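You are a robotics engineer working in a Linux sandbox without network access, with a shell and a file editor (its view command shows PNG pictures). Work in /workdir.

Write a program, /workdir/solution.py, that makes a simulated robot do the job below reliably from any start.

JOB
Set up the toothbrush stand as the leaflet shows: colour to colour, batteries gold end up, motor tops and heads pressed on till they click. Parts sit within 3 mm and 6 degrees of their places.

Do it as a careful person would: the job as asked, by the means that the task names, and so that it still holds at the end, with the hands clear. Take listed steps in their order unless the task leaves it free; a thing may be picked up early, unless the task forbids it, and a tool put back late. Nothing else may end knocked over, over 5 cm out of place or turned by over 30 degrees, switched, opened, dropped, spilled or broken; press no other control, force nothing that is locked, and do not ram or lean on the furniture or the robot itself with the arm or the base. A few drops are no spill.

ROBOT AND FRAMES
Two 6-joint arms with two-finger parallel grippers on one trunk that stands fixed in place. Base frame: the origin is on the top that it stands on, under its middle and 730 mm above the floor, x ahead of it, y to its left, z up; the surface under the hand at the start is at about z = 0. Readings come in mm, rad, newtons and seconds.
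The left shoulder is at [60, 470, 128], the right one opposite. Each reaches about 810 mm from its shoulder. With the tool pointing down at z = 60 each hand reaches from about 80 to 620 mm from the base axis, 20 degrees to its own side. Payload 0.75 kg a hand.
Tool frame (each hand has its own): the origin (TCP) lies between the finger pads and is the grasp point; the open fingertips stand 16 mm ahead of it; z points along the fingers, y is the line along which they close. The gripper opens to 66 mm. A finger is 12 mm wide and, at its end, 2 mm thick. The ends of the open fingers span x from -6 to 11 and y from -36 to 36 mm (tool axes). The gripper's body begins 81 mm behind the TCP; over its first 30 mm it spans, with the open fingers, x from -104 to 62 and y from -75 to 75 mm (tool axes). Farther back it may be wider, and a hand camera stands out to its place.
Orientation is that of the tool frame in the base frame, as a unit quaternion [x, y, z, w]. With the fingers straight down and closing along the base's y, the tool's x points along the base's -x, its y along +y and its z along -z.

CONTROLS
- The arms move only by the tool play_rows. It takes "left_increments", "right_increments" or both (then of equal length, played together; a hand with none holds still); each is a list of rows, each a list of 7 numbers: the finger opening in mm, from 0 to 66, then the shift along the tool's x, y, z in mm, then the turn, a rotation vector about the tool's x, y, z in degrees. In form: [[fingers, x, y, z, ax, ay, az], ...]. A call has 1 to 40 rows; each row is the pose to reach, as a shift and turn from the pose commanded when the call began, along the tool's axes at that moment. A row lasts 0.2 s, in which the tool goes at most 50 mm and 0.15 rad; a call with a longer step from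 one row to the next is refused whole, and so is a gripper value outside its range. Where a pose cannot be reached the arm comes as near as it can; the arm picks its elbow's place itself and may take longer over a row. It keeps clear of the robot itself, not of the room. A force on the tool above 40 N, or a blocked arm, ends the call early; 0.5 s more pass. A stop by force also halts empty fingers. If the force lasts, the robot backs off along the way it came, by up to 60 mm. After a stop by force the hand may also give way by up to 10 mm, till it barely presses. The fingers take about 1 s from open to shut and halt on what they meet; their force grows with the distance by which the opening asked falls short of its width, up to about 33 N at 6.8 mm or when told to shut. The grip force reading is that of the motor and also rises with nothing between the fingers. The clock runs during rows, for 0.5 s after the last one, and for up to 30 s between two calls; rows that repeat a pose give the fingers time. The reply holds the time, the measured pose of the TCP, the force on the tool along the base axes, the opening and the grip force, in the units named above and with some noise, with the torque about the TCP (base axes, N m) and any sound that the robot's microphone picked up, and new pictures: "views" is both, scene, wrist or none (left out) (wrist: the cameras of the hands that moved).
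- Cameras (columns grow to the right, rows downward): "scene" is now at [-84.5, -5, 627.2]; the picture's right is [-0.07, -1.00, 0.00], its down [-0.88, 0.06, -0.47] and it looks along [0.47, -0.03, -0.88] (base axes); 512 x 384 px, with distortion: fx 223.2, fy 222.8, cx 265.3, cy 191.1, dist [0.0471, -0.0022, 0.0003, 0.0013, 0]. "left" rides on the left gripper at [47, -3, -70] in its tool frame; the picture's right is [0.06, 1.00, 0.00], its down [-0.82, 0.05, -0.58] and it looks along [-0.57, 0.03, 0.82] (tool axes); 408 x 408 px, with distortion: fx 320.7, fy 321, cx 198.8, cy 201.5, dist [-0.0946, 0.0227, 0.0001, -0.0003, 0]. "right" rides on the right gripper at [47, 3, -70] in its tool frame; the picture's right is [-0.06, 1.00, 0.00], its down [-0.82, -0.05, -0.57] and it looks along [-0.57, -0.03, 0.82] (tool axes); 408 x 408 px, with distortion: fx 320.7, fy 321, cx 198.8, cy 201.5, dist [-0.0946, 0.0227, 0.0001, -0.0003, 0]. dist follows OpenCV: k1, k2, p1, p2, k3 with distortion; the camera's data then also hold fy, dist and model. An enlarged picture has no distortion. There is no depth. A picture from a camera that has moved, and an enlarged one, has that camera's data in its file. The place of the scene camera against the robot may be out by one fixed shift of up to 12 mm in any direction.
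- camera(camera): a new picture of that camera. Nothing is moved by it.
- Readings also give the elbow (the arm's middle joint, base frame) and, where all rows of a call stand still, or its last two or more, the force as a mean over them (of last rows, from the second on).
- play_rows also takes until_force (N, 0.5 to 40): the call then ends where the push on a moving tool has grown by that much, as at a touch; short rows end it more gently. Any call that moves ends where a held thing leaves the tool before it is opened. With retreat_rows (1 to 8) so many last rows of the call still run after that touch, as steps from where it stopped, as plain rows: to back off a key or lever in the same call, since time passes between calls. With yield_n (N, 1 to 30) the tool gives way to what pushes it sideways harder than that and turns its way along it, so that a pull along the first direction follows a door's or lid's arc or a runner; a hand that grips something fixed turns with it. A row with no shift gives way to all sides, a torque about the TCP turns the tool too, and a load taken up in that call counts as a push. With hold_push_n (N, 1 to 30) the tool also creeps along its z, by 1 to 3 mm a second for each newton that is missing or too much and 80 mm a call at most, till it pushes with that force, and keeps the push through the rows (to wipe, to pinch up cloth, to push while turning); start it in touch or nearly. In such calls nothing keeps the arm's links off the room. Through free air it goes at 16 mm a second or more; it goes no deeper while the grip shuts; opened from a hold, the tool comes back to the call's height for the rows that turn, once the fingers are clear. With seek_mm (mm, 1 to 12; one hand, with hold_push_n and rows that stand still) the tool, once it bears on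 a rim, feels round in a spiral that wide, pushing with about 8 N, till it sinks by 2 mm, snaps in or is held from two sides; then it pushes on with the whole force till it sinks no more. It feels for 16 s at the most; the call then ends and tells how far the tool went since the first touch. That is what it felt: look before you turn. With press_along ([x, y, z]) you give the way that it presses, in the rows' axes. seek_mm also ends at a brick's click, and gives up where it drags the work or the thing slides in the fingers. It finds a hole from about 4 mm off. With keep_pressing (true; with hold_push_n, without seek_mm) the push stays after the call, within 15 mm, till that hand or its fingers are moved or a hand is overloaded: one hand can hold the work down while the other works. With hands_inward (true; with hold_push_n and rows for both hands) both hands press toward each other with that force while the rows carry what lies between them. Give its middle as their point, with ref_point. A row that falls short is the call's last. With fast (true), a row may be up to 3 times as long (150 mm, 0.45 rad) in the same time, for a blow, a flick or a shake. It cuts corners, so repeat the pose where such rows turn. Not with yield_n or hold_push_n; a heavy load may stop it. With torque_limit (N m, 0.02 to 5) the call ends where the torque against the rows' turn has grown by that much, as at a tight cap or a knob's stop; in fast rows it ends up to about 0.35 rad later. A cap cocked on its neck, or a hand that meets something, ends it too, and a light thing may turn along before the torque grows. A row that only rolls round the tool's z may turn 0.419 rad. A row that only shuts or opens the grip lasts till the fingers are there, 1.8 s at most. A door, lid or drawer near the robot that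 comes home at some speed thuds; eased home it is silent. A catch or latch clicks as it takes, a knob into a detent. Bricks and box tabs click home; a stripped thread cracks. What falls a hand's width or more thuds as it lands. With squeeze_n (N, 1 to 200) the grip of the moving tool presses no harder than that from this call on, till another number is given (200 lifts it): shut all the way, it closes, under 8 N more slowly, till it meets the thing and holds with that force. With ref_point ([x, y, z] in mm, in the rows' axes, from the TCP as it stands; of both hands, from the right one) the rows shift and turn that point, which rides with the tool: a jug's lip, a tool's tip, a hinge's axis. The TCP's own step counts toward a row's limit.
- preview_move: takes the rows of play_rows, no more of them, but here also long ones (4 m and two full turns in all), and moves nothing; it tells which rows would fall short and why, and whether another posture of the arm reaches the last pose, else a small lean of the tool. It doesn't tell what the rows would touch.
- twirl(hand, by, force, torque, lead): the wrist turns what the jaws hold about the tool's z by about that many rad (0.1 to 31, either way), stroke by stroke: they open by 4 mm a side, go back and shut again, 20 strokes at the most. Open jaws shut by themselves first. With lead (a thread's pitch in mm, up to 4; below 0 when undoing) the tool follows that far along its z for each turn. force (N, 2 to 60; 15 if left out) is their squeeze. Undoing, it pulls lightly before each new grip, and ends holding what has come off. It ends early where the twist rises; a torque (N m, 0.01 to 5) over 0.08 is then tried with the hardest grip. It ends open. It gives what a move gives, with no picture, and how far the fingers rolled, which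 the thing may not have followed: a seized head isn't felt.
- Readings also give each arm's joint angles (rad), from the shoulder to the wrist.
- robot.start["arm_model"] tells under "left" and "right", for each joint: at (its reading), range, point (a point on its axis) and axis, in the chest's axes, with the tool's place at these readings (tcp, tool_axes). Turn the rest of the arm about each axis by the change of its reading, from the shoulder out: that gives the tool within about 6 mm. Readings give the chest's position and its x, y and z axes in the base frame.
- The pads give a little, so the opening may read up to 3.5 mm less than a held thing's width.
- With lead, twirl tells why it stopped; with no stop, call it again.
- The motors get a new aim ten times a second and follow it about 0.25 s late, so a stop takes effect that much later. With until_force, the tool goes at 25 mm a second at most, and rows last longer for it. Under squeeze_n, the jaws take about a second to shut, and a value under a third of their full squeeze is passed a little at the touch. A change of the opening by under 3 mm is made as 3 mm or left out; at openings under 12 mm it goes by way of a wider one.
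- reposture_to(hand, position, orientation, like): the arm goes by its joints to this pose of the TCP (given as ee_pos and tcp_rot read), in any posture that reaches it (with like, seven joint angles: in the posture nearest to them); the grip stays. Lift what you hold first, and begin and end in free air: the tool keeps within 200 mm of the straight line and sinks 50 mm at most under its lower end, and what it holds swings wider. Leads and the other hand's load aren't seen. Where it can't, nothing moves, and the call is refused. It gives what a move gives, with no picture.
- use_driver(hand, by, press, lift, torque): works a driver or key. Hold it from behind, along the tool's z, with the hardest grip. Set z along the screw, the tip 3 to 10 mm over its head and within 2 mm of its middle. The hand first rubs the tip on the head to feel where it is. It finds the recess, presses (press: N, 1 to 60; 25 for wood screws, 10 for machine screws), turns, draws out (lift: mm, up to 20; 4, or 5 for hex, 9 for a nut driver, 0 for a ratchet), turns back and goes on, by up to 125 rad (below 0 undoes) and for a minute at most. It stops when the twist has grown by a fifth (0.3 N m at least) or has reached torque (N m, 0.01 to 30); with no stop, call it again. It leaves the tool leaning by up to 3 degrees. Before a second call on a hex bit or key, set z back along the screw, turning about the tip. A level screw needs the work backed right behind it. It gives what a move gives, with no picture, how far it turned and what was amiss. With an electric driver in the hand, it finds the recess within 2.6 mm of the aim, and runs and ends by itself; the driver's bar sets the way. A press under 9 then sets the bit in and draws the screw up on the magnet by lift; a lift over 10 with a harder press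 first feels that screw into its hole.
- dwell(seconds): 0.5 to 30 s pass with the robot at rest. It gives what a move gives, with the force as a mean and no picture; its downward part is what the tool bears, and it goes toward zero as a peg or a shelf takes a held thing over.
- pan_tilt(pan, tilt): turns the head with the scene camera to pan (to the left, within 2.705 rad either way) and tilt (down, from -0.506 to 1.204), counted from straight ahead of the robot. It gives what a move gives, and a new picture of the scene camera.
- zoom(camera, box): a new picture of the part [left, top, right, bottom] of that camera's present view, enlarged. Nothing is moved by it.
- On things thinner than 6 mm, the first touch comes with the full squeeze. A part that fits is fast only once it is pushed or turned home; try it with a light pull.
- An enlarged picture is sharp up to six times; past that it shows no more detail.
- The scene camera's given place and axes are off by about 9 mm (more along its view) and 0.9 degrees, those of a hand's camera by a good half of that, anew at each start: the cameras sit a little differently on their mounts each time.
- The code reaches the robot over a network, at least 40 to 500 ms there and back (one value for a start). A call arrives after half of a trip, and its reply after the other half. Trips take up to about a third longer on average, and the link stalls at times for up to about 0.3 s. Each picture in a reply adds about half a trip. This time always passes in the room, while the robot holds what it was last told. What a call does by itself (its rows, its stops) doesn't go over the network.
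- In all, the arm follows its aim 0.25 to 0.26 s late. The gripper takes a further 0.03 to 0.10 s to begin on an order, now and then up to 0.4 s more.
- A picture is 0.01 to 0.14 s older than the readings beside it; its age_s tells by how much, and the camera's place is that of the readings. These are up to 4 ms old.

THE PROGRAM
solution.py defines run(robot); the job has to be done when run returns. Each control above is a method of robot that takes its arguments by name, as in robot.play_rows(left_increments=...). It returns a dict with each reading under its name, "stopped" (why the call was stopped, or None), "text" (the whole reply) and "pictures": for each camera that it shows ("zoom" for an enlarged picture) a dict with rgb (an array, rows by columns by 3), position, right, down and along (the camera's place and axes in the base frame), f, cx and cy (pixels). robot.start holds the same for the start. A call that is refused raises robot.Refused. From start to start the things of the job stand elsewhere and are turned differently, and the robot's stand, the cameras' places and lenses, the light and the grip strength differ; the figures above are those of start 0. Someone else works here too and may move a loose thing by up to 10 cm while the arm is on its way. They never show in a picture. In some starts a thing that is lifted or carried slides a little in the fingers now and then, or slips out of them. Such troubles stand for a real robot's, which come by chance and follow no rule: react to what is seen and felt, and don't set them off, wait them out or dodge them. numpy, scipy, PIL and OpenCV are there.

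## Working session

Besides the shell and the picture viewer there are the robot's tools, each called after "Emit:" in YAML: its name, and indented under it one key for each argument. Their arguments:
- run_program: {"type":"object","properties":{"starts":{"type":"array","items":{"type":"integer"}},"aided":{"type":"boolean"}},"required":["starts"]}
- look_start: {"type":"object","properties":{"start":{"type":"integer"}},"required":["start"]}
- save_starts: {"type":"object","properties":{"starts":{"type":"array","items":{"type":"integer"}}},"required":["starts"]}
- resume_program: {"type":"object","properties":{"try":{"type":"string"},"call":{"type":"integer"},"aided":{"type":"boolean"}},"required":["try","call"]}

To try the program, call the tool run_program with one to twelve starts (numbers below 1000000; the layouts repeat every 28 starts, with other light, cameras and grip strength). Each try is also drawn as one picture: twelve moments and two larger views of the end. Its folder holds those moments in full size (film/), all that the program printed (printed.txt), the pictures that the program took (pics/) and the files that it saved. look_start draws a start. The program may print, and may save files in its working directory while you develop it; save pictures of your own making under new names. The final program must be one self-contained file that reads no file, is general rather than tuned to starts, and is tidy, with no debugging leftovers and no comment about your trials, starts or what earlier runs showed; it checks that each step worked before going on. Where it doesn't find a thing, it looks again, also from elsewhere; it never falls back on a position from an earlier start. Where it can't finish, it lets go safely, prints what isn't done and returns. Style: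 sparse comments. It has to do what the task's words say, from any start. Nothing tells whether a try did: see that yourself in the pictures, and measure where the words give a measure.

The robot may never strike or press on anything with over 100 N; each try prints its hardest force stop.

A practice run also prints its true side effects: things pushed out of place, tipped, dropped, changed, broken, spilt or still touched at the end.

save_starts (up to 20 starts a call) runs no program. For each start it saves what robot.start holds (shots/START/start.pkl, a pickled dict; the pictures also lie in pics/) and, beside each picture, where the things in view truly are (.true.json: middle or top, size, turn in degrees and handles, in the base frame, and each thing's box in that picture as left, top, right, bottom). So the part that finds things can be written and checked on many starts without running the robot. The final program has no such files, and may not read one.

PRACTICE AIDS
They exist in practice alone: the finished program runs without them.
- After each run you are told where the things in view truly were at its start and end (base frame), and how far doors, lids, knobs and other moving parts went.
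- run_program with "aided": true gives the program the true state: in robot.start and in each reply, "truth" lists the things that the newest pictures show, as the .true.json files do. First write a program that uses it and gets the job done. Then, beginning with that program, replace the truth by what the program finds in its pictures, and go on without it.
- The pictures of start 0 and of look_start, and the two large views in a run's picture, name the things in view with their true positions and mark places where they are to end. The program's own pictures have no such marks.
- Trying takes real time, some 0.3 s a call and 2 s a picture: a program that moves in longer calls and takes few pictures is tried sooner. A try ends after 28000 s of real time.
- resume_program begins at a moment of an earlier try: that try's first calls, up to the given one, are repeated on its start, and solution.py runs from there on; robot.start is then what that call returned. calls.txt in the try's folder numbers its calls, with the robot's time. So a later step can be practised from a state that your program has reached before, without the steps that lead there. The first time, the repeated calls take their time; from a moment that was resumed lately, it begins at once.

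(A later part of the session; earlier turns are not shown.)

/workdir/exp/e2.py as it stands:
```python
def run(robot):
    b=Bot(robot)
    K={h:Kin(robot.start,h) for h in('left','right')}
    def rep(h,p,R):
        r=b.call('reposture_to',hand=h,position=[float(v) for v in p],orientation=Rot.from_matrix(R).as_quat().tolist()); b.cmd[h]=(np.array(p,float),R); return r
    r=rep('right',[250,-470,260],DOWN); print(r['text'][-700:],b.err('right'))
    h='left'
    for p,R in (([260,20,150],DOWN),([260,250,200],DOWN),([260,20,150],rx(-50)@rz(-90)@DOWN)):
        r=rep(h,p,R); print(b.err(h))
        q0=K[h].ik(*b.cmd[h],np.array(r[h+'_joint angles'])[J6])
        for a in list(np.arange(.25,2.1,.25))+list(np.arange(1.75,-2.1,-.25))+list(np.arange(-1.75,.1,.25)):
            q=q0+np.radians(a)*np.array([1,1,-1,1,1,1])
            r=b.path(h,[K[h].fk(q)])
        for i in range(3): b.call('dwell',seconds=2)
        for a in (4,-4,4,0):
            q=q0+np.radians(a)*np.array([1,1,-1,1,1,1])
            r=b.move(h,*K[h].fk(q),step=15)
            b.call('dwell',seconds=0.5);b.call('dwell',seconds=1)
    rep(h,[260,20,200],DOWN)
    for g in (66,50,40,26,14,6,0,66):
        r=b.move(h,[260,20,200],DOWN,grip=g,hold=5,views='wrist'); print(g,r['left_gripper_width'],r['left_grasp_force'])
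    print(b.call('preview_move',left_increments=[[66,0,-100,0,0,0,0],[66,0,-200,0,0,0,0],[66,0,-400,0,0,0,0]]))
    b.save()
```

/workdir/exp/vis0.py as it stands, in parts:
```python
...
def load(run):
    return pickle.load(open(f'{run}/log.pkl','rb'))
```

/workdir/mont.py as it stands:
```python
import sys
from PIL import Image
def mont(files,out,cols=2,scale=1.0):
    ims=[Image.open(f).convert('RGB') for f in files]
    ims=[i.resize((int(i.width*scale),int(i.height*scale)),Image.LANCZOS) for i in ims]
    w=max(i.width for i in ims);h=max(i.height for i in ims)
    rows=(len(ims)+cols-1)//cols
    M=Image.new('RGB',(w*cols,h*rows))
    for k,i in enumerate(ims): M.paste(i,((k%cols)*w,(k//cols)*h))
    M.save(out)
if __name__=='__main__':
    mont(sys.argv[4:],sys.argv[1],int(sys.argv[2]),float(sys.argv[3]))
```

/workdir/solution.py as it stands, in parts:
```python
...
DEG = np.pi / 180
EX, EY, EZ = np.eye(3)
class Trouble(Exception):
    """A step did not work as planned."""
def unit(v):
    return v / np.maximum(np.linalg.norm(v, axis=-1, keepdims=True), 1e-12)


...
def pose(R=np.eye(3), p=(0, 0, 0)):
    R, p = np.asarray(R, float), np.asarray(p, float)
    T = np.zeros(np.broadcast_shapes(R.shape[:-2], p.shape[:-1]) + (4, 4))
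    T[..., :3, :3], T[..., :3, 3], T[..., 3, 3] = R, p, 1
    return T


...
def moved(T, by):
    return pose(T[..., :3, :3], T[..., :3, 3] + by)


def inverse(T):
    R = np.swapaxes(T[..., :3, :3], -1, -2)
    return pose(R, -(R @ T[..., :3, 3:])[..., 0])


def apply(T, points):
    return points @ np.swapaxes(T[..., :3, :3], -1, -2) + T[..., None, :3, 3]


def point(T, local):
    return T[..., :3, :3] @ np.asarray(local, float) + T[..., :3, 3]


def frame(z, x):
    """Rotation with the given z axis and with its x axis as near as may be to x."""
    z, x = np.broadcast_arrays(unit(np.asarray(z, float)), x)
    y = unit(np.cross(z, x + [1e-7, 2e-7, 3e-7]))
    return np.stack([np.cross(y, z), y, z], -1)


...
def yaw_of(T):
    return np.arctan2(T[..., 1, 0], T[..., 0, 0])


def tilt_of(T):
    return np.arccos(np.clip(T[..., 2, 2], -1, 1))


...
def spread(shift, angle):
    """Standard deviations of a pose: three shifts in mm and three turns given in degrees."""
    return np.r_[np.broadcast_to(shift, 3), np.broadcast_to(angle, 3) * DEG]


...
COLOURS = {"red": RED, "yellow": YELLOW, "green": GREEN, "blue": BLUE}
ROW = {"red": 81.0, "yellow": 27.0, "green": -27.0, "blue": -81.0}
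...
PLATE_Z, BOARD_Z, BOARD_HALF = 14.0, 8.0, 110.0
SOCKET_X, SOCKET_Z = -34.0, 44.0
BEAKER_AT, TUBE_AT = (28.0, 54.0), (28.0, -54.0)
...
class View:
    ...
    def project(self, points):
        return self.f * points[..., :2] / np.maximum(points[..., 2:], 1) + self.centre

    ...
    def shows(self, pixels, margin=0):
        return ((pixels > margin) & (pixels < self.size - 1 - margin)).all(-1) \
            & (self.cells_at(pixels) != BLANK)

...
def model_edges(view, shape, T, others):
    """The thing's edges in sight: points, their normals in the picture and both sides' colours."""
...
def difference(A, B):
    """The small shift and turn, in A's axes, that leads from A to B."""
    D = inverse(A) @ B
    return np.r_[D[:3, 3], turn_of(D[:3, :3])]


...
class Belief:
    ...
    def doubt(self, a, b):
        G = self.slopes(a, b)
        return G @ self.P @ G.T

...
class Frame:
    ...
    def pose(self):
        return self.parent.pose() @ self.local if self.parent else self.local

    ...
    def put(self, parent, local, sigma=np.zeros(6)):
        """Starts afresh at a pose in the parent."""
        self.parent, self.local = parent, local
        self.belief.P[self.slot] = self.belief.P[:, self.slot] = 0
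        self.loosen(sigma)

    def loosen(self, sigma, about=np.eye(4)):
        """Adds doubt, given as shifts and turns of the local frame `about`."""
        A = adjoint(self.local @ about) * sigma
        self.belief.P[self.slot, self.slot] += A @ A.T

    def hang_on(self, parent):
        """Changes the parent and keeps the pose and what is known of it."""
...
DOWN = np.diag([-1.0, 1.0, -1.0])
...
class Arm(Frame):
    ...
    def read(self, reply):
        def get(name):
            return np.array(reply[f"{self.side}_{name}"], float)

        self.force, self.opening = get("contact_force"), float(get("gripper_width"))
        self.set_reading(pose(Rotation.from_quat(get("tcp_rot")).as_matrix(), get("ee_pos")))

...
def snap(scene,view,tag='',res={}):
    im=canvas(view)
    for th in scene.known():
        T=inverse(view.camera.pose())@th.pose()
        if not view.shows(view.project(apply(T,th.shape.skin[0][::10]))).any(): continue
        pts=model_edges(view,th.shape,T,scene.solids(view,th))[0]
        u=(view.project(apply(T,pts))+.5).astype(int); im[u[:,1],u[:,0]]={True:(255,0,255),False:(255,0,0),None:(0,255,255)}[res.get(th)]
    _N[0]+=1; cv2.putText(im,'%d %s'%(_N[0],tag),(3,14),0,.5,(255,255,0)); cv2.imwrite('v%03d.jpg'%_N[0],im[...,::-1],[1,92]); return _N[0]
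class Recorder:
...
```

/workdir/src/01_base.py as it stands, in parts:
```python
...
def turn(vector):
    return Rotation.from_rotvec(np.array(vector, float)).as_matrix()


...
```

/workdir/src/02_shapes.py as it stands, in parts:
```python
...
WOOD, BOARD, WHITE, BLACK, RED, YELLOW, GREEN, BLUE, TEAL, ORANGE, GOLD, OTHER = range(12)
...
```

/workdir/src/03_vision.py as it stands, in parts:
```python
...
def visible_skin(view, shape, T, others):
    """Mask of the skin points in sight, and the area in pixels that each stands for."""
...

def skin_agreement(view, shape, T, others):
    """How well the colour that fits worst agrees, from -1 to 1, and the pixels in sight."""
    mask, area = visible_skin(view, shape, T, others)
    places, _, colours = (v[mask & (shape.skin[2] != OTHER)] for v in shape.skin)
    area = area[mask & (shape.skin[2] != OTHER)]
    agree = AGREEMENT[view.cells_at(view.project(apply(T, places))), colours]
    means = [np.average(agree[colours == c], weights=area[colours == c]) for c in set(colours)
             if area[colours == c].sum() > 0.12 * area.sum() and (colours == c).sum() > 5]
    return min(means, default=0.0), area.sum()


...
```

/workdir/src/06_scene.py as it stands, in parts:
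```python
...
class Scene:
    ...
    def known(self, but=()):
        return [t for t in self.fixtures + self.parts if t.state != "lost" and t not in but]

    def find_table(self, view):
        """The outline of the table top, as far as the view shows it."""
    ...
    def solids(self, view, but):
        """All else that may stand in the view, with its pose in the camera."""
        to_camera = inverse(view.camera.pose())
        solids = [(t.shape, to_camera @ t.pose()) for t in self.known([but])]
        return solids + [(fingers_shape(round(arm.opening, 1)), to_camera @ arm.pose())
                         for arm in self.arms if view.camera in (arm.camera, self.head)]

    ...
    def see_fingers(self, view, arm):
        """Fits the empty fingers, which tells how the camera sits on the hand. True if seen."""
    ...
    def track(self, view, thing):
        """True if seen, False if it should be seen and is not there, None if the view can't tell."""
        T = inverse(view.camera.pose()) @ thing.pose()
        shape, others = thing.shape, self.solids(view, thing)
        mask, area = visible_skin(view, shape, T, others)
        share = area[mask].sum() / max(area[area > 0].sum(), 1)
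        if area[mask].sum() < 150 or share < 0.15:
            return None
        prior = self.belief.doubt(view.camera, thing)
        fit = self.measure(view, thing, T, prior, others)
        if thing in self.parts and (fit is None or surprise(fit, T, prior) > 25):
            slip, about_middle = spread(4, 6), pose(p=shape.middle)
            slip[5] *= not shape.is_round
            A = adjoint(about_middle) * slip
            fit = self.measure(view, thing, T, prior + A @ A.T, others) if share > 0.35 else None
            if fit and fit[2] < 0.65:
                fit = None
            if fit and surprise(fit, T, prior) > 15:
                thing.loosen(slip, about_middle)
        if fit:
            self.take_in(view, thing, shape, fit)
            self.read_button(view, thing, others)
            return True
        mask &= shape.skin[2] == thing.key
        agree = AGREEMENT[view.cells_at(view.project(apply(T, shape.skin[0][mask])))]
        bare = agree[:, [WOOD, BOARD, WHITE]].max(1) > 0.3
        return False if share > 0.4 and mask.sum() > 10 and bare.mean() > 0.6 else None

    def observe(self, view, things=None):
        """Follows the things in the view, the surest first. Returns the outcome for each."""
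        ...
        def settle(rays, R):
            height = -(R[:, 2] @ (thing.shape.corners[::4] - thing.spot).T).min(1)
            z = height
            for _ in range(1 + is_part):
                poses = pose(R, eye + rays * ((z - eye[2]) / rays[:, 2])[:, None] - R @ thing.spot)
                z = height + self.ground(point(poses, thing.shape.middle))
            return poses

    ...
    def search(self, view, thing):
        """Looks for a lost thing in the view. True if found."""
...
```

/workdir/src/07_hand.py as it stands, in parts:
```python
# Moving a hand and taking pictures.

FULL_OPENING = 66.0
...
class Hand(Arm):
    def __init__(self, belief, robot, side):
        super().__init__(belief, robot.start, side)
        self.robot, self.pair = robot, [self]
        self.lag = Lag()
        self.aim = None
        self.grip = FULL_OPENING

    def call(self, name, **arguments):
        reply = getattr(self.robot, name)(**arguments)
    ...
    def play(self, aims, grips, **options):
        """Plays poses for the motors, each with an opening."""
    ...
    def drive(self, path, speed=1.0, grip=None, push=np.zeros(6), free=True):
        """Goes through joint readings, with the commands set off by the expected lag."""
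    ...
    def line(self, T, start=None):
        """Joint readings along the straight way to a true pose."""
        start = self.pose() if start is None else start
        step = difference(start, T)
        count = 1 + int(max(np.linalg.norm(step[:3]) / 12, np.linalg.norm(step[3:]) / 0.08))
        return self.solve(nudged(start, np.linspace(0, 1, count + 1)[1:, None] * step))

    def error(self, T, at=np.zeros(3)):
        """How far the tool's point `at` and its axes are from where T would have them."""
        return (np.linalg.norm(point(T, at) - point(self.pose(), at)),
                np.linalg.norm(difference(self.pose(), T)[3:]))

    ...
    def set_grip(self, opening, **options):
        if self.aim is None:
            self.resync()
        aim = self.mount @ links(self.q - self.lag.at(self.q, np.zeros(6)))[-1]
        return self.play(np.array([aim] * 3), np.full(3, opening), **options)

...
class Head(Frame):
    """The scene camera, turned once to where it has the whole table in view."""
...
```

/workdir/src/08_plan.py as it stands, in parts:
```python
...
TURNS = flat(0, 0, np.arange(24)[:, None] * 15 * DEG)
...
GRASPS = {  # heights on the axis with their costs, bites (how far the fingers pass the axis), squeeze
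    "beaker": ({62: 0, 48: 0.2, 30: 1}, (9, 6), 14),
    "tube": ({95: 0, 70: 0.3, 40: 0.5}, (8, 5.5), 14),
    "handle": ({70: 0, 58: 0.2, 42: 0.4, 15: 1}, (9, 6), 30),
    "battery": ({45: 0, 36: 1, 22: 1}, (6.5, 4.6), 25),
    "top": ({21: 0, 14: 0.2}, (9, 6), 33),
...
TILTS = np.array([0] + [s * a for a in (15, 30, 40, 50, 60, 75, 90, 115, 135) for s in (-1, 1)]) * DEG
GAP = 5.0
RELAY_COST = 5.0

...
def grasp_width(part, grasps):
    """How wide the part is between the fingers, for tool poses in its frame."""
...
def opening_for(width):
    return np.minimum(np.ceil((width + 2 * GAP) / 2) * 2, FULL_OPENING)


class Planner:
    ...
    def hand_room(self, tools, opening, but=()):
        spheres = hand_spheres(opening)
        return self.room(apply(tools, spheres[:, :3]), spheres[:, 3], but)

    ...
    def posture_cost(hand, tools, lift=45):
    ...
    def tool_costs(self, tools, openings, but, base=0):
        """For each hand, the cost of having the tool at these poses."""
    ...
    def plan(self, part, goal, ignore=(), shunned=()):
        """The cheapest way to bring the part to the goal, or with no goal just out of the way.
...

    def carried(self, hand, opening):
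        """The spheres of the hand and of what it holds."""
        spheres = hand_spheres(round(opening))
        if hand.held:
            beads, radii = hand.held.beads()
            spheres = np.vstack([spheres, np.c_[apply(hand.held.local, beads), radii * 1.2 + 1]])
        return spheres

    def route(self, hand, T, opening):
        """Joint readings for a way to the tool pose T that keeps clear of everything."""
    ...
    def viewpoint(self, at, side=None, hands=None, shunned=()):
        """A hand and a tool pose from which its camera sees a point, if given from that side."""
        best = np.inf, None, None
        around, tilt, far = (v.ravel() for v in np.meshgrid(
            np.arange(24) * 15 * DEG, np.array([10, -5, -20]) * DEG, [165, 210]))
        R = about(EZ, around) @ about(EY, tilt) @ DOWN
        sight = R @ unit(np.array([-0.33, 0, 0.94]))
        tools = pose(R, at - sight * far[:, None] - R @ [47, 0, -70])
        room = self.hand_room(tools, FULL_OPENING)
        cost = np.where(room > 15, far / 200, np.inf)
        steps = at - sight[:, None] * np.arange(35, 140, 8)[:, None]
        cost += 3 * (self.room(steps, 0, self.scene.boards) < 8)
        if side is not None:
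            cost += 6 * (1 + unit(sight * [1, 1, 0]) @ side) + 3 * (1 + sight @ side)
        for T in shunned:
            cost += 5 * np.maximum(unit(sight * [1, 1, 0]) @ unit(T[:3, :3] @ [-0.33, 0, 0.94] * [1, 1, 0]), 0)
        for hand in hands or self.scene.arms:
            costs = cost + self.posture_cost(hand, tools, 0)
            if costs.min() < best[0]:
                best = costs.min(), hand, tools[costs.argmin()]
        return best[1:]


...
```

View /workdir/start0/pics/000_scene.png

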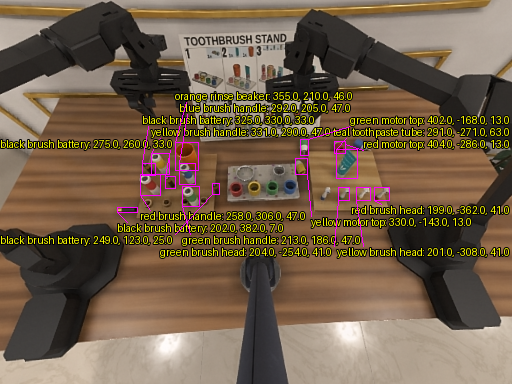

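View /workdir/runs/010_start0/v001.jpg

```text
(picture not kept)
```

```bash
cd /workdir && python3 mont.py /tmp/a.png 4 1 runs/010_start0/v00[2-9].jpg; cat runs/010_start0/printed.txt | cut -c1-220 | head -50; cat runs/010_start0/calls.txt | head -20 | cut -c1-200
```

```text
missing []
arrive [1.68 0.34]
fingers True [-0.1   0.68  2.96]
look 2 left 0.5s cam moved [-9.24  4.47  1.27 -2.3  -0.15  1.11] seen 6 gone []
[3.1  0.83 1.54 0.96 1.39 1.42 2.39 1.54 1.43 1.26]
arrive [1.42 0.37]
fingers True [-0.23  0.58  2.97]
look 3 left 0.2s cam moved [-0.31 -0.14  0.55  0.11  0.05  0.15] seen 2 gone []
[0.77 1.32 1.66 0.99 0.74 0.64 0.7  1.79 0.48 0.6 ]
arrive [2.08 0.23]
look 4 left 0.5s cam moved [-0.24  1.88 -2.51  0.08 -0.17  0.23] seen 6 gone []
[2.42 2.61 1.91 0.9  0.87 1.05 1.25 0.2  1.03 1.16]
arrive [0.8  0.12]
look 5 left 0.4s cam moved [ 4.19  0.55  1.39  0.16 -0.36 -0.3 ] seen 5 gone ['green handle']
[1.73 0.3  1.14 1.71 1.62 1.23 0.18 0.59 1.03 2.51]
arrive [2.12 0.72]
look 6 left 0.8s cam moved [ 2.69  2.01 -0.41  0.48 -0.55  0.32] seen 9 gone ['battery']
[1.49 2.19 1.32 1.41 2.27 1.09 0.97 1.6  0.4  1.74]
arrive [1.27 0.48]
look 7 left 0.5s cam moved [ 0.59 -0.23  2.32  0.02 -0.06 -0.03] seen 6 gone ['battery']
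[0.38 0.19 0.88 0.65 0.81 0.53 0.6  0.65 1.08 0.99]
arrive [1.91 0.31]
look 8 left 0.4s cam moved [-1.13  0.97  1.15 -0.26 -0.03 -0.23] seen 5 gone []
[1.86 0.98 0.76 1.38 0.92 1.02 0.83 0.84 0.64 0.34]
[-1.27 -0.08 -0.61  0.82 -1.67  0.24 -0.02  0.07  0.01 -0.04 -0.18 -0.02] [[ 0.    0.14  0.13  0.57  0.41  0.  ]
 [ 0.    0.03  0.04  0.05  0.09 -0.1 ]
 [ 0.25  0.55  0.48  0.12  0.11  0.32]]
arrive [3.73 0.7 ]
fingers True [ 3.09 -5.13 -4.62]
look 9 right 0.5s cam moved [-0.25 -1.3  -2.76  0.28 -1.19 -2.06] seen 8 gone []
[1.88 0.66 0.84 1.28 0.4  0.4  0.86 0.69 0.4  0.41]
arrive [0.87 0.22]
fingers True [ 3.02 -4.95 -4.56]
look 10 right 0.6s cam moved [-1.59 -0.3   1.94  0.16  0.12 -0.27] seen 7 gone []
[1.01 0.7  0.49 0.82 0.77 0.88 0.5  0.42 0.29 1.49]
arrive [1.88 0.36]
look 11 right 0.3s cam moved [-1.63  1.67 -0.04 -0.34  0.12 -0.25] seen 5 gone []
[0.42 0.39 0.95 1.42 0.49 0.65 1.63 0.85 0.19 0.61]
arrive [0.77 0.29]
look 12 right 0.4s cam moved [-0.36  0.27  0.01  0.17  0.22 -0.07] seen 4 gone []
[1.55 0.35 0.96 0.5  1.2  0.98 0.37 1.17 0.69 0.56]
arrive [1.43 0.34]
look 13 right 0.2s cam moved [ 1.95  3.37  0.1   0.32 -0.18  0.15] seen 5 gone []
[1.36 0.72 2.17 1.2  1.45 1.58 1.25 1.54 0.47 1.97]
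arrive [0.69 0.23]
look 14 right 0.4s cam moved [ 0.17 -0.56  0.26 -0.19  0.08 -0.02] seen 6 gone []
[1.52 0.39 1.26 0.44 0.89 0.55 1.51 0.91 0.9  0.25]
arrive [1.31 0.44]
look 15 right 0.3s cam moved [1.05 0.31 2.69 0.01 0.01 0.15] seen 2 gone []
[1.32 0.7  0.82 0.42 1.71 0.87 1.49 0.54 1.83 1.26]
1 0.9 s reposture_to
2 4.0 s play_rows
3 5.2 s reposture_to
4 8.7 s play_rows
5 10.2 s pan_tilt
6 10.8 s zoom
7 11.4 s zoom
8 12.1 s zoom
9 12.7 s zoom
10 13.3 s zoom
11 14.0 s zoom
12 14.6 s zoom
13 15.2 s zoom
14 15.9 s zoom
15 16.5 s zoom
16 17.1 s zoom
17 17.8 s zoom
18 32.4 s play_rows
19 32.8 s zoom
20 33.5 s zoom
```

View /tmp/a.png

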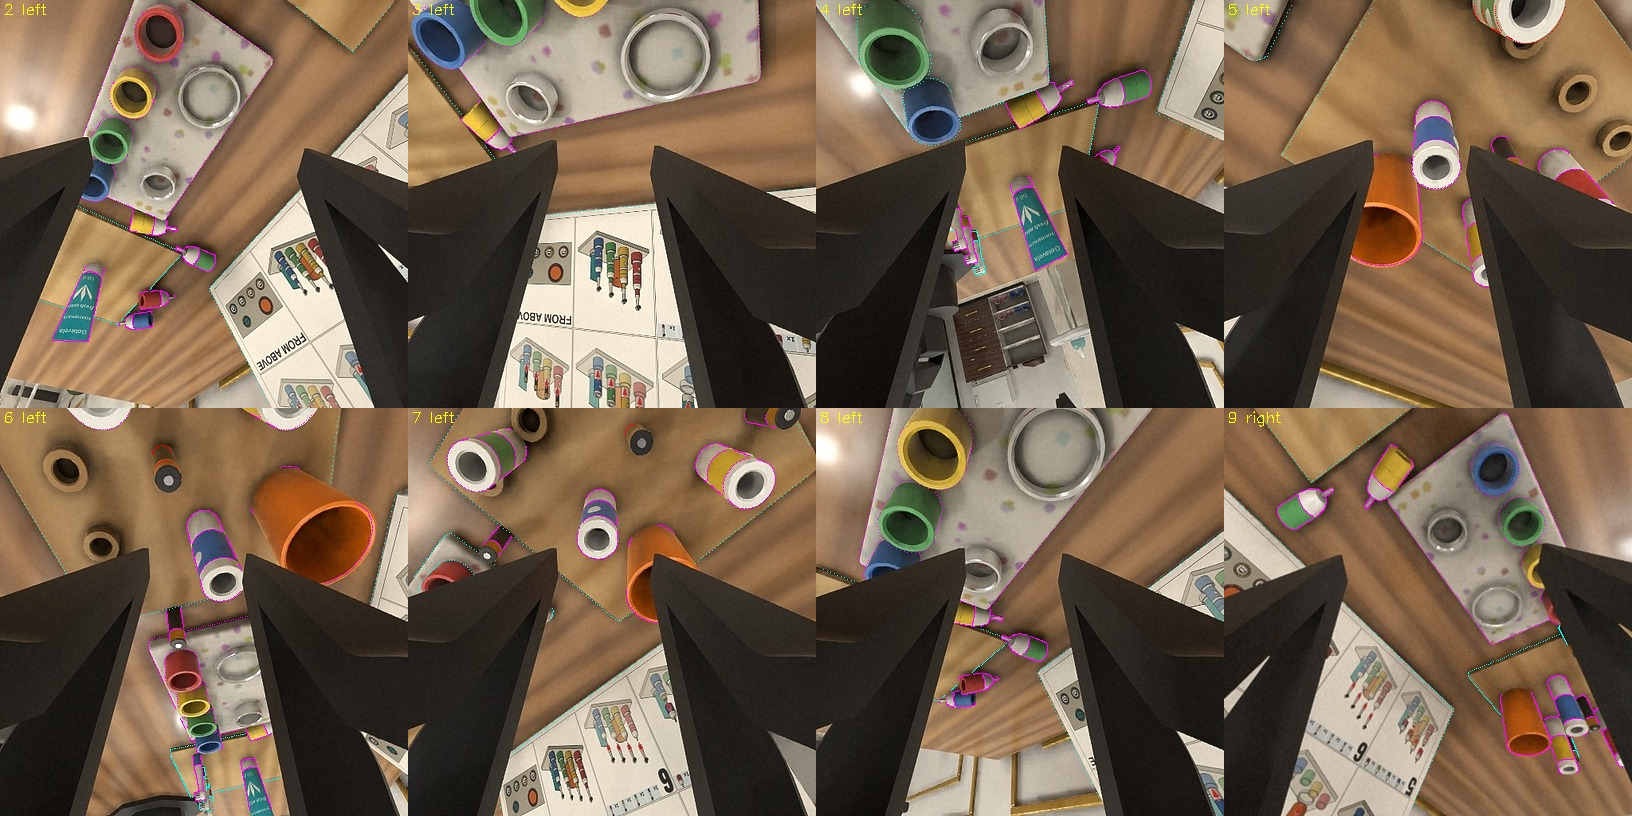

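```bash
cd /workdir && cat > build.py <<'E'
"""python3 build.py final | python3 build.py debug [exp ...]; lines ending in #D are dev only"""
import glob,sys,re
parts=[open(f).read().strip('\n') for f in sorted(glob.glob('src/[0-9]*.py'))]
if sys.argv[1:]==['final']:
    parts=['\n'.join(l for l in p.split('\n') if not l.endswith('#D')) for p in parts]
else:
    for extra in sys.argv[1:]: parts.append(open('exp/%s.py'%extra).read().strip('\n'))
open('solution.py','w').write('\n\n\n'.join(parts)+'\n')
E
python3 - <<'E'
import re
def sub(f,a,b):
    s=open(f).read(); assert s.count(a)==1,(f,a,s.count(a)); open(f,'w').write(s.replace(a,b))
s=open('src/06_scene.py').read()
s=re.sub(r"(            if DEBUG: print.*)\n",r"\1  #D\n",s); open('src/06_scene.py','w').write(s)
sub('src/07_hand.py','''        return self.play(np.array([aim] * 3), np.full(3, opening), **options)''',
'''        return self.play(np.array([aim] * 4), [self.grip] + [opening] * 3, **options)''')
sub('src/07_hand.py','''        self.grip = FULL_OPENING
''','''        self.grip = FULL_OPENING
        self.park = pose(DOWN, (250, self.sign * 470, 270))
''')
sub('src/08_plan.py','''    def carried(self, hand, opening):''','''    def way_out(self, T, opening, but=()):
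        """The direction in which the open hand comes free best: back along the fingers, or up."""
        ways = unit(np.array([-T[:3, 2], EZ - T[:3, 2], EZ]))
        tools = moved(T, ways[:, None] * np.arange(8, 50, 8)[:, None])
        room = self.hand_room(tools, opening, but).min(1).clip(None, 6) - [0, 0.5, 1]
        room -= 20 * np.isinf([self.posture_cost(hand, tools[:, -1], 0) for hand in self.scene.arms]).all(0)
        return ways[room.argmax()]

    def carried(self, hand, opening):''')
E
cat > src/09_job.py <<'E'
# The job.

STEPS = (("beaker", "tube"), ("handle",), ("battery",), ("top",), ("head",))
SEAT_Z = {"battery": 42.0, "top": 78.0, "head": 45.0}
ENTRY = {"beaker": 10.0, "tube": 18.0, "handle": 30.0, "battery": 36.0, "top": 14.5, "head": 14.0}


class Job:
    def __init__(self, robot):
        self.belief = Belief()
        self.hands = [Hand(self.belief, robot, side) for side in ("left", "right")]
        for hand in self.hands:
            hand.pair = self.hands
            hand.drive(hand.line(hand.park))
        self.head = Head(self.belief, robot)
        self.scene = Scene(self.belief, self.head, self.hands)
        self.planner = Planner(self.scene)
        self.busy = None

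    def part(self, kind, colour):
        return next((p for p in self.scene.parts if (p.kind, p.colour) == (kind, colour)), None)

    def seat(self, part):
        """The thing that takes the part, and the pose that the part is to have."""
        stand = self.scene.stand
        if part.kind in SEAT_Z:
            base = self.part("top" if part.kind == "head" else "handle", part.colour)
            at = EZ * SEAT_Z[part.kind]
        else:
            base, spots = stand, {"beaker": BEAKER_AT, "tube": TUBE_AT}
            at = (*(spots.get(part.kind) or (SOCKET_X, ROW[part.colour])), PLATE_Z)
        T = base.pose()
        return base, pose(frame(T[:3, 2], stand.pose()[:3, 0]), point(T, at))

    # Looking

    def survey(self):
        self.park()
        scene = self.scene
        view = self.head.view(np.array([[120, -480, 0], [120, 620, 0], [580, -480, 60], [580, 640, 60]]))
        if scene.top is None:
            scene.find_table(view)
        for thing, seen in scene.observe(view).items():
            if seen is False:
                thing.state = "lost"
        for thing in scene.fixtures + scene.parts:
            if thing.state == "lost":
                scene.search(view, thing)
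        note('survey', snap(scene, view), 'missing', [t.name for t in scene.fixtures + scene.parts if t.state == 'lost'])  #D

    def look(self, hand, thing, zoom=1.0, at=None):
        """Takes a picture with the hand's camera. Returns whether the thing is where it should be."""
        view = hand.view(point(thing.pose(), thing.shape.middle if at is None else at), zoom)
        before = dump_look(self.scene, view, hand, thing)  #D
        if not hand.held and zoom == 1:
            self.scene.see_fingers(view, hand)
        seen = self.scene.observe(view)
        report_look(self.scene, view, hand, thing, seen, before)  #D
        return seen.get(thing)

    def inspect(self, part):
        """Looks at a loose part from close by, and from more sides until its front is known."""
        tried = []
        for _ in range(4):
            middle = point(part.pose(), part.shape.middle)
            hand, T = self.planner.viewpoint(middle, shunned=tried)
            if hand is None:
                return
            self.travel(hand, T, FULL_OPENING)
            tried.append(T)
            if self.look(hand, part) and (part.faced or self.look(hand, part, 2.5) and part.faced):
                return

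    # Moving

    def park(self):
        if self.busy:
            self.travel(self.busy, self.busy.park, FULL_OPENING)
        self.busy = None

    def travel(self, hand, T, opening):
        if self.busy is not hand:
            self.park()
        self.busy = hand
        path = self.planner.route(hand, T, max(opening, hand.opening))
        hand.drive(path, 0.8 if hand.held else 1, None if hand.held else opening)

    def take(self, part, goal):
        """Picks the part up. Returns the hand and the poses to which it may go on."""
        for attempt in range(3):
            cost, hand, grasp, onward = self.planner.plan(part, goal)
            if hand is None:
                raise Trouble("no grasp for the " + part.name)
            width = grasp_width(part, grasp)
            opening = opening_for(width)
            way = self.planner.way_out(part.pose() @ grasp, opening)
            hover = moved(part.pose() @ grasp, way * 45)
            note('plan %s cost %.1f %s tilt %d at %.0f' % (part.name, cost, hand.side, np.arctan2(grasp[2, 0], -grasp[2, 2]) / DEG, point(grasp, (3.5, 0, 12))[2]), 'room', self.planner.hand_room(part.pose() @ grasp, opening, [part]))  #D
            far, turned = hand.error(hover)
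            if far < 10 and turned < 0.1 and abs(hand.grip - opening) < 3:
                break
            self.travel(hand, hover, opening)
            if self.look(hand, part) is False:
                raise Trouble("the " + part.name + " has gone")
        hand.settle(moved(part.pose() @ grasp, way * 18), 2)
        self.look(hand, part, 1.4)
        hand.settle(part.pose() @ grasp, 1.2, speed=0.3)
        self.look(hand, part, 1.4)
        hand.settle(part.pose() @ grasp, 1.2, speed=0.3)
        note('at grasp', difference(part.pose() @ grasp, hand.pose()) / spread(1, 1))  #D
        reply = hand.set_grip(0, squeeze_n=GRASPS[part.kind][2])
        note('closed %.1f want %.1f' % (hand.opening, width), reply[hand.side + '_grasp_force'])  #D
        if not width - 6 < hand.opening < width + 3:
            raise Trouble("missed the " + part.name)
        self.hold(hand, part)
        hand.drive(hand.line(moved(hand.pose(), EZ * 40)), 0.4)
        self.look(hand, part, 1.3)
        return hand, onward

    @staticmethod
    def hold(hand, part):
        """The fingers have shut on the part, which centres it between them."""
        T = inverse(hand.pose()) @ part.pose()
        height = point(inverse(T), (3.5, 0, 10))[2]
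        pinch = pose(frame(T[:3, 2] * [1, 0, 1], np.cross(EY, T[:3, 2])), point(T, EZ * height) * [1, 0, 1])
        R = frame(pinch[:3, 2], T[:3, 0])
        part.put(hand, pose(R, pinch[:3, 3] - R[:, 2] * height))
        part.loosen(spread([1.5, 0.4, 1.5], [1, 3, 0 if part.shape.is_round else 3]),
                    inverse(part.local) @ pinch)
        part.state, hand.held = "held", part

    def choose(self, hand, onward):
        """Which of the onward poses suits the part as it now sits in the hand."""
        poses, left = onward
        part = hand.held
        tools = poses @ inverse(part.local)
        opening = opening_for(hand.opening + 2)
        costs = self.planner.tool_costs(tools, opening, [part], left)[self.hands.index(hand)] + left
        costs += 0.05 * np.linalg.norm(tools[:, :3, :3] - hand.pose()[:3, :3], axis=(1, 2))
        if np.isinf(costs.min()):
            raise Trouble("nowhere to put the " + part.name)
        return costs.argmin()

    def lower(self, hand, place, entry):
        """Lowers the held part to the pose that place() gives, which it enters by `entry`."""
        part = hand.held

        def tool(height):
            return place() @ pose(p=EZ * height) @ inverse(part.local)

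        def off():
            return difference(place(), part.pose())

        self.travel(hand, tool(entry + 25), hand.opening)
        self.look(hand, part)
        for attempt in range(4):
            for _ in range(4):
                hand.settle(tool(entry + 5), 1.0, part.local[:3, 3], 0.3)
                self.look(hand, part, 1.5, np.zeros(3))
                note(' hover', off() / spread(1, 1))  #D
                if np.hypot(*off()[:2]) < 1 and np.hypot(*off()[3:5]) < 1.2 * DEG:
                    break
            hand.drive(hand.line(tool(entry - 7 if entry else -2)), 0.15, free=False)
            note(' entered', off() / spread(1, 1), hand.force)  #D
            if off()[2] < entry - 3.5 or not entry:
                break
        else:
            raise Trouble("the " + part.name + " does not go in")
        if entry:
            hand.drive(hand.line(tool(-3)), 0.2, free=False)
            note(' down', off() / spread(1, 1), hand.force)  #D

    def release(self, hand, base):
        part, opening = hand.held, opening_for(hand.opening + 2)
        hand.set_grip(opening)
        part.hang_on(base)
        part.loosen(spread(0.7, [1.5, 1.5, 0 if part.shape.is_round else 1.5]))
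        part.state, hand.held = "loose", None
        way = self.planner.way_out(hand.pose(), opening)
        hand.drive(hand.line(moved(hand.pose(), way * 45)), 0.4)
        self.look(hand, part)

    def bring(self, part):
        """Moves the part one stage on: to its seat, or to where it can be gripped anew."""
        if not part.faced or tilt_of(part.pose()) > 0.1:
            self.inspect(part)
        base, goal = self.seat(part)
        hand, onward = self.take(part, goal)
        k = self.choose(hand, onward)
        note('goes to', k // 24, onward[0][k][:3, 3], 'left', onward[1][k])  #D
        if k < len(TURNS):
            self.lower(hand, lambda: self.seat(part)[1] @ TURNS[k], ENTRY[part.kind])
            if part.kind in ("top", "head"):
                self.press(hand)
            self.release(hand, base)
            part.state = "set"
            note('SET', part.name, difference(self.seat(part)[1], part.pose()) / spread(1, 1))  #D
        else:
            self.lower(hand, lambda: onward[0][k], 0)
            self.release(hand, None)

    def press(self, hand):
        pass

    def next_part(self, kinds):
        parts = [p for p in self.scene.parts if p.kind in kinds and p.state == "loose"]
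        filled = [p.colour for p in self.scene.parts if p.kind == "battery" and p.state == "set"]
        for part in parts:
            if part.kind == "battery":
                part.colour = next(colour for colour in COLOURS if colour not in filled)
        return min(parts, key=lambda p: self.planner.plan(p, self.seat(p)[1])[0], default=None)

    def work(self, steps=STEPS):
        for kinds in steps:
            while part := self.next_part(kinds):
                checkpoint(self, part)  #D
                self.bring(part)


def run(robot):
    job = Job(robot)
    job.survey()
    job.work()
    job.park()
E
cat > exp/debug.py <<'E'
import pickle, time, traceback, os, sys, io
DEBUG=0
np.set_printoptions(precision=1,suppress=True,linewidth=250)
_N=[0]; _CALLS=[0]; _T0=time.time()
def note(*a):
    with open('dbg.txt','a') as f: print('%d'%_CALLS[0],*a,file=f)
def canvas(view,k=1):
    im=np.clip(view.rgb**2-8+.5,0,255).astype(np.uint8)
    return cv2.resize(im,None,fx=k,fy=k,interpolation=cv2.INTER_CUBIC) if k!=1 else im
def snap(scene,view,tag='',res={}):
    im=canvas(view)
    for th in scene.known():
        T=inverse(view.camera.pose())@th.pose()
        if not view.shows(view.project(apply(T,th.shape.skin[0][::10]))).any(): continue
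        pts=model_edges(view,th.shape,T,scene.solids(view,th))[0]
        u=(view.project(apply(T,pts))+.5).astype(int); im[u[:,1],u[:,0]]={True:(255,0,255),False:(255,0,0),None:(0,255,255)}[res.get(th)]
    _N[0]+=1; cv2.putText(im,'%d %s'%(_N[0],tag),(3,14),0,.5,(255,255,0)); cv2.imwrite('v%03d.jpg'%_N[0],im[...,::-1],[1,92]); return _N[0]
def dump_look(scene,view,hand,thing):
    C=inverse(view.camera.pose()); things=scene.fixtures+scene.parts
    d=dict(rgb=cv2.imencode('.png',canvas(view))[1],f=view.f,centre=view.centre,target=things.index(thing),camera=view.camera.pose(),
      things=[(t.state,t.faced,C@t.pose(),scene.belief.doubt(view.camera,t)) for t in things],fingers=[(a.opening,C@a.pose()) for a in scene.arms if view.camera in(a.camera,scene.head)])
    pickle.dump(d,open('l%03d.pkl'%(_N[0]+1),'wb'))
    return view.camera.pose(),C@thing.pose()
def report_look(scene,view,hand,thing,seen,before):
    d=difference(before[1],inverse(view.camera.pose())@thing.pose()); d[:3]+=np.cross(d[3:],thing.shape.middle)
    gone=[k.name for k,r in seen.items() if r is False]
    note('  v%d'%snap(scene,view,thing.name,seen),seen.get(thing),'d',d/spread(1,1),'cam %.1f'%np.linalg.norm(difference(before[0],view.camera.pose())[:3]),'n%d'%sum(r is True for r in seen.values()),*(['GONE']+gone if gone else []))
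class Recorder:
    """Logs every call (without pictures)."""
    def __init__(s,robot): s._r=robot; s.start=robot.start; s.Refused=robot.Refused; s._f=open('log.pkl','wb')
    def __getattr__(s,name):
        def call(**k):
            _CALLS[0]+=1
            try: r=getattr(s._r,name)(**k)
            except s.Refused as e:
                note('REFUSED',name,e); raise
            pickle.dump((name,k,{a:b for a,b in r.items() if a!='pictures'}),s._f); s._f.flush()
            if r.get('stopped'): note('STOPPED',r['stopped'])
            for key in r:
                if 'sound' in key or 'heard' in key: note('SOUND',key,r[key])
            return r
        return call
class _P(pickle.Pickler):
    def persistent_id(s,o):
        if isinstance(o,Recorder): return 'robot'
        if isinstance(o,type) and globals().get(o.__name__) is o and o.__module__==Job.__module__: return 'class '+o.__name__
def checkpoint(job,part,name=None):
    note('=====',part.name,'%.0fs'%(time.time()-_T0))
    with open(name or 'state%d.pkl'%_CALLS[0],'wb') as f: _P(f).dump((job,job.hands[0].robot.start,_N[0]))
def restore(robot,path,calls):
    robot=Recorder(robot)
    class U(pickle.Unpickler):
        def persistent_load(s,k): return robot if k=='robot' else globals()[k[6:]]
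    job,robot.start,_N[0]=U(open(path,'rb')).load(); _CALLS[0]=calls
    return job
def summary(job):
    S=job.scene.stand.pose()
    for t in job.scene.known(): note('end',t.name,t.state,point(t.pose(),t.shape.middle),'tilt %.1f yaw %.1f'%(tilt_of(t.pose())/DEG,yaw_of(t.pose())/DEG-90))
def guarded(f):
    try: f()
    except Exception: note(traceback.format_exc()[-900:]); print('EXC')
    note('time %.0f'%(time.time()-_T0))
E
cat > exp/e7.py <<'E'
def run(robot):
    def f():
        job=Job(Recorder(robot)); job.survey(); job.work(STEPS[:3]); job.park(); checkpoint(job,job.scene.stand); summary(job)
    guarded(f)
E
python3 build.py debug e7 && python3 -c "import solution"
```

```text
(no output)
```

Emit:
run_program:
  starts: [0]

```text
start 0: the program ran to its end; ended at 31 s after 19 calls; force stops 0; side effects: none; picture: runs/011_start0/film.png
truly, at the start (base frame, mm): red brush handle middle [258.0, 306.0, 47.0], turned 178.0 degrees; black brush battery middle [202.0, 382.0, 7.0], turned -1.0 degrees; yellow brush handle middle [331.0, 290.0, 47.0], turned -147.0 degrees; black brush battery middle [275.0, 260.0, 33.0], turned -32.0 degrees; green brush handle middle [213.0, 186.0, 47.0], turned 67.0 degrees; black brush battery middle [325.0, 330.0, 33.0], turned 66.0 degrees; blue brush handle middle [292.0, 205.0, 47.0], turned -122.0 degrees; black brush battery middle [249.0, 123.0, 25.0], turned 148.0 degrees; orange rinse beaker middle [355.0, 210.0, 46.0], turned -90.0 degrees; teal toothpaste tube middle [291.0, -271.0, 63.0], turned 25.0 degrees; red motor top middle [404.0, -286.0, 13.0], turned -48.0 degrees; red brush head middle [199.0, -362.0, 41.0], turned -93.0 degrees; yellow motor top middle [330.0, -143.0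, 13.0], turned 106.0 degrees; yellow brush head middle [201.0, -308.0, 41.0], turned -93.0 degrees; green motor top middle [402.0, -168.0, 13.0], turned 104.0 degrees; green brush head middle [204.0, -254.0, 41.0], turned -93.0 degrees
truly, at the end (base frame, mm): red brush handle middle [258.0, 306.0, 47.0], turned 178.0 degrees; black brush battery middle [202.0, 382.0, 7.0], turned -1.0 degrees; yellow brush handle middle [331.0, 290.0, 47.0], turned -147.0 degrees; black brush battery middle [275.0, 260.0, 33.0], turned -32.0 degrees; green brush handle middle [213.0, 186.0, 47.0], turned 67.0 degrees; black brush battery middle [325.0, 330.0, 33.0], turned 66.0 degrees; blue brush handle middle [292.0, 205.0, 47.0], turned -122.0 degrees; black brush battery middle [249.0, 123.0, 25.0], turned 148.0 degrees; orange rinse beaker middle [355.0, 210.0, 46.0], turned -90.0 degrees; teal toothpaste tube middle [291.0, -271.0, 63.0], turned 25.0 degrees; red motor top middle [404.0, -286.0, 13.0], turned -48.0 degrees; red brush head middle [199.0, -362.0, 41.0], turned -93.0 degrees; yellow motor top middle [330.0, -143.0, 13.0], turned 106.0 degrees; yellow brush head middle [201.0, -308.0, 41.0], turned -93.0 degrees; green motor top middle [402.0, -168.0, 13.0], turned 104.0 degrees; green brush head middle [204.0, -254.0, 41.0], turned -93.0 degrees
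EXC
```

```bash
cd /workdir && cat runs/011_start0/dbg.txt
```

```text
17 survey 1 missing []
17 ===== tube 18s
17 plan tube cost 0.3 right tilt 0 at 91 room 20.0
19   v2 False d [17.1 -7.6  3.4  0.  -3.5 -1. ] cam 8.4 n2 GONE tube
19 Traceback (most recent call last):
  File "solution.py", line 1878, in guarded
    try: f()
         ~^^
  File "solution.py", line 1885, in f
    job=Job(Recorder(robot)); job.survey(); job.work(STEPS[:3]); job.park(); checkpoint(job,job.scene.stand); summary(job)
                                            ~~~~~~~~^^^^^^^^^^^
  File "solution.py", line 1809, in work
    self.bring(part)
    ~~~~~~~~~~^^^^^^
  File "solution.py", line 1780, in bring
    hand, onward = self.take(part, goal)
                   ~~~~~~~~~^^^^^^^^^^^^
  File "solution.py", line 1696, in take
    raise Trouble("the " + part.name + " has gone")
<run_path>.Trouble: the tube has gone

19 time 22
```

View /workdir/runs/011_start0/v002.jpg

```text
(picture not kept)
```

```bash
cd /workdir && cat > /tmp/sub.py <<'E'
def sub(f,a,b,n=1):
    f='/workdir/'+f
    s=open(f).read(); assert s.count(a)==n,(f,a,s.count(a)); open(f,'w').write(s.replace(a,b))
E
cp /tmp/sub.py exp/sub.py
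python3 - <<'E'
exec(open('exp/sub.py').read())
sub('src/03_vision.py','''def skin_agreement(view, shape, T, others):
    """How well the colour that fits worst agrees, from -1 to 1, and the pixels in sight."""
    mask, area = visible_skin(view, shape, T, others)
    places, _, colours = (v[mask & (shape.skin[2] != OTHER)] for v in shape.skin)
    area = area[mask & (shape.skin[2] != OTHER)]
''','''def not_glancing(shape, T):
    """Mask of the skin points that face the camera enough to show their own colour."""
    places, normals, _ = shape.skin
    return (unit(normals) * unit(inverse(T)[:3, 3] - places)).sum(1) > 0.3


def skin_agreement(view, shape, T, others):
    """How well the colour that fits worst agrees, from -1 to 1, and the pixels in sight."""
    mask, area = visible_skin(view, shape, T, others)
    mask &= shape.skin[2] != OTHER
    in_sight = area[mask].sum()
    mask &= not_glancing(shape, T)
    places, colours, area = shape.skin[0][mask], shape.skin[2][mask], area[mask]
''')
sub('src/03_vision.py','return min(means, default=0.0), area.sum()','return min(means, default=0.15), in_sight')
sub('src/06_scene.py','''        mask &= shape.skin[2] == thing.key
''','''        mask &= (shape.skin[2] == thing.key) & not_glancing(shape, T)
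''')
sub('src/09_job.py','''    def inspect(self, part):''','''    def calibrate(self, hand):
        """Shows the stand to the hand's camera in several postures, to learn the arm's errors."""
        stand, sightings = self.scene.stand, 0
        middle = point(stand.pose(), (-10, 0, 20))
        heading = np.arctan2(*(middle - hand.mount[:3, 3])[1::-1])
        for roll, lean, far in ((0, 0, 310), (70, 15, 270), (-70, 15, 270), (0, -15, 290)):
            R = turn(EZ * heading) @ turn(EY * -lean * DEG) @ turn(EZ * roll * DEG) @ DOWN
            T = pose(R, middle - R @ (EYE + far * SIGHT))
            if np.isfinite(self.planner.posture_cost(hand, T, 0)) and self.planner.hand_room(T, FULL_OPENING) > 18:
                self.travel(hand, T, FULL_OPENING)
                sightings += bool(self.look(hand, stand))
        note('calibrated', sightings, hand.errors[:6] / DEG, hand.camera.local[:3, 3] - hand.eye[:3, 3])  #D
        return sightings

    def inspect(self, part):''')
sub('src/08_plan.py','''GAP = 5.0
''','''EYE, SIGHT = np.array([47.0, 0, -70]), unit(np.array([-0.33, 0, 0.94]))
GAP = 5.0
''')
sub('src/08_plan.py','''        sight = R @ unit(np.array([-0.33, 0, 0.94]))
        tools = pose(R, at - sight * far[:, None] - R @ [47, 0, -70])''','''        sight = R @ SIGHT
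        tools = pose(R, at - sight * far[:, None] - R @ EYE)''')
sub('src/08_plan.py','unit(T[:3, :3] @ [-0.33, 0, 0.94] * [1, 1, 0])','unit(T[:3, :3] @ SIGHT * [1, 1, 0])')
sub('src/09_job.py','''        for kinds in steps:
''','''        for kinds in steps:
''')
sub('src/09_job.py','''    job.survey()
''','''    job.survey()
    for hand in job.hands:
        job.calibrate(hand)
''')
sub('exp/e7.py','job.survey();','job.survey(); [job.calibrate(h) for h in job.hands];')
sub('exp/debug.py',"traceback.format_exc()[-900:]","' | '.join(l.strip() for l in traceback.format_exc().split('\\n')[-14:] if '^^' not in l)")
E
python3 build.py debug e7
```

```text
(no output)
```

Emit:
run_program:
  starts: [0]

```text
start 0: the program ran to its end; ended at 154 s after 76 calls; force stops 0; side effects: tb beaker is still touched; picture: runs/012_start0/film.png
truly, at the start (base frame, mm): red brush handle middle [258.0, 306.0, 47.0], turned 178.0 degrees; black brush battery middle [202.0, 382.0, 7.0], turned -1.0 degrees; yellow brush handle middle [331.0, 290.0, 47.0], turned -147.0 degrees; black brush battery middle [275.0, 260.0, 33.0], turned -32.0 degrees; green brush handle middle [213.0, 186.0, 47.0], turned 67.0 degrees; black brush battery middle [325.0, 330.0, 33.0], turned 66.0 degrees; blue brush handle middle [292.0, 205.0, 47.0], turned -122.0 degrees; black brush battery middle [249.0, 123.0, 25.0], turned 148.0 degrees; orange rinse beaker middle [355.0, 210.0, 46.0], turned -90.0 degrees; teal toothpaste tube middle [291.0, -271.0, 63.0], turned 25.0 degrees; red motor top middle [404.0, -286.0, 13.0], turned -48.0 degrees; red brush head middle [199.0, -362.0, 41.0], turned -93.0 degrees; yellow motor top middle [330.0, -143.0, 13.0],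 turned 106.0 degrees; yellow brush head middle [201.0, -308.0, 41.0], turned -93.0 degrees; green motor top middle [402.0, -168.0, 13.0], turned 104.0 degrees; green brush head middle [204.0, -254.0, 41.0], turned -93.0 degrees
truly, at the end (base frame, mm): red brush handle middle [258.0, 306.0, 47.0], turned 178.0 degrees; black brush battery middle [202.0, 382.0, 7.0], turned -1.0 degrees; yellow brush handle middle [331.0, 290.0, 47.0], turned -147.0 degrees; black brush battery middle [275.0, 260.0, 33.0], turned -32.0 degrees; green brush handle middle [213.0, 186.0, 47.0], turned 67.0 degrees; black brush battery middle [325.0, 330.0, 33.0], turned 66.0 degrees; blue brush handle middle [292.0, 205.0, 47.0], turned -122.0 degrees; black brush battery middle [249.0, 123.0, 25.0], turned 148.0 degrees; orange rinse beaker middle [356.0, 211.0, 46.0], turned -90.0 degrees; teal toothpaste tube middle [303.0, -75.0, 71.0], turned 91.0 degrees; red motor top middle [404.0, -286.0, 13.0], turned -48.0 degrees; red brush head middle [199.0, -362.0, 41.0], turned -93.0 degrees; yellow motor top middle [330.0, -143.0, 13.0], turned 106.0 degrees; yellow brush head middle [201.0, -308.0, 41.0], turned -93.0 degrees; green motor top middle [402.0, -168.0, 13.0], turned 104.0 degrees; green brush head middle [204.0, -254.0, 41.0], turned -93.0 degrees
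EXC
```

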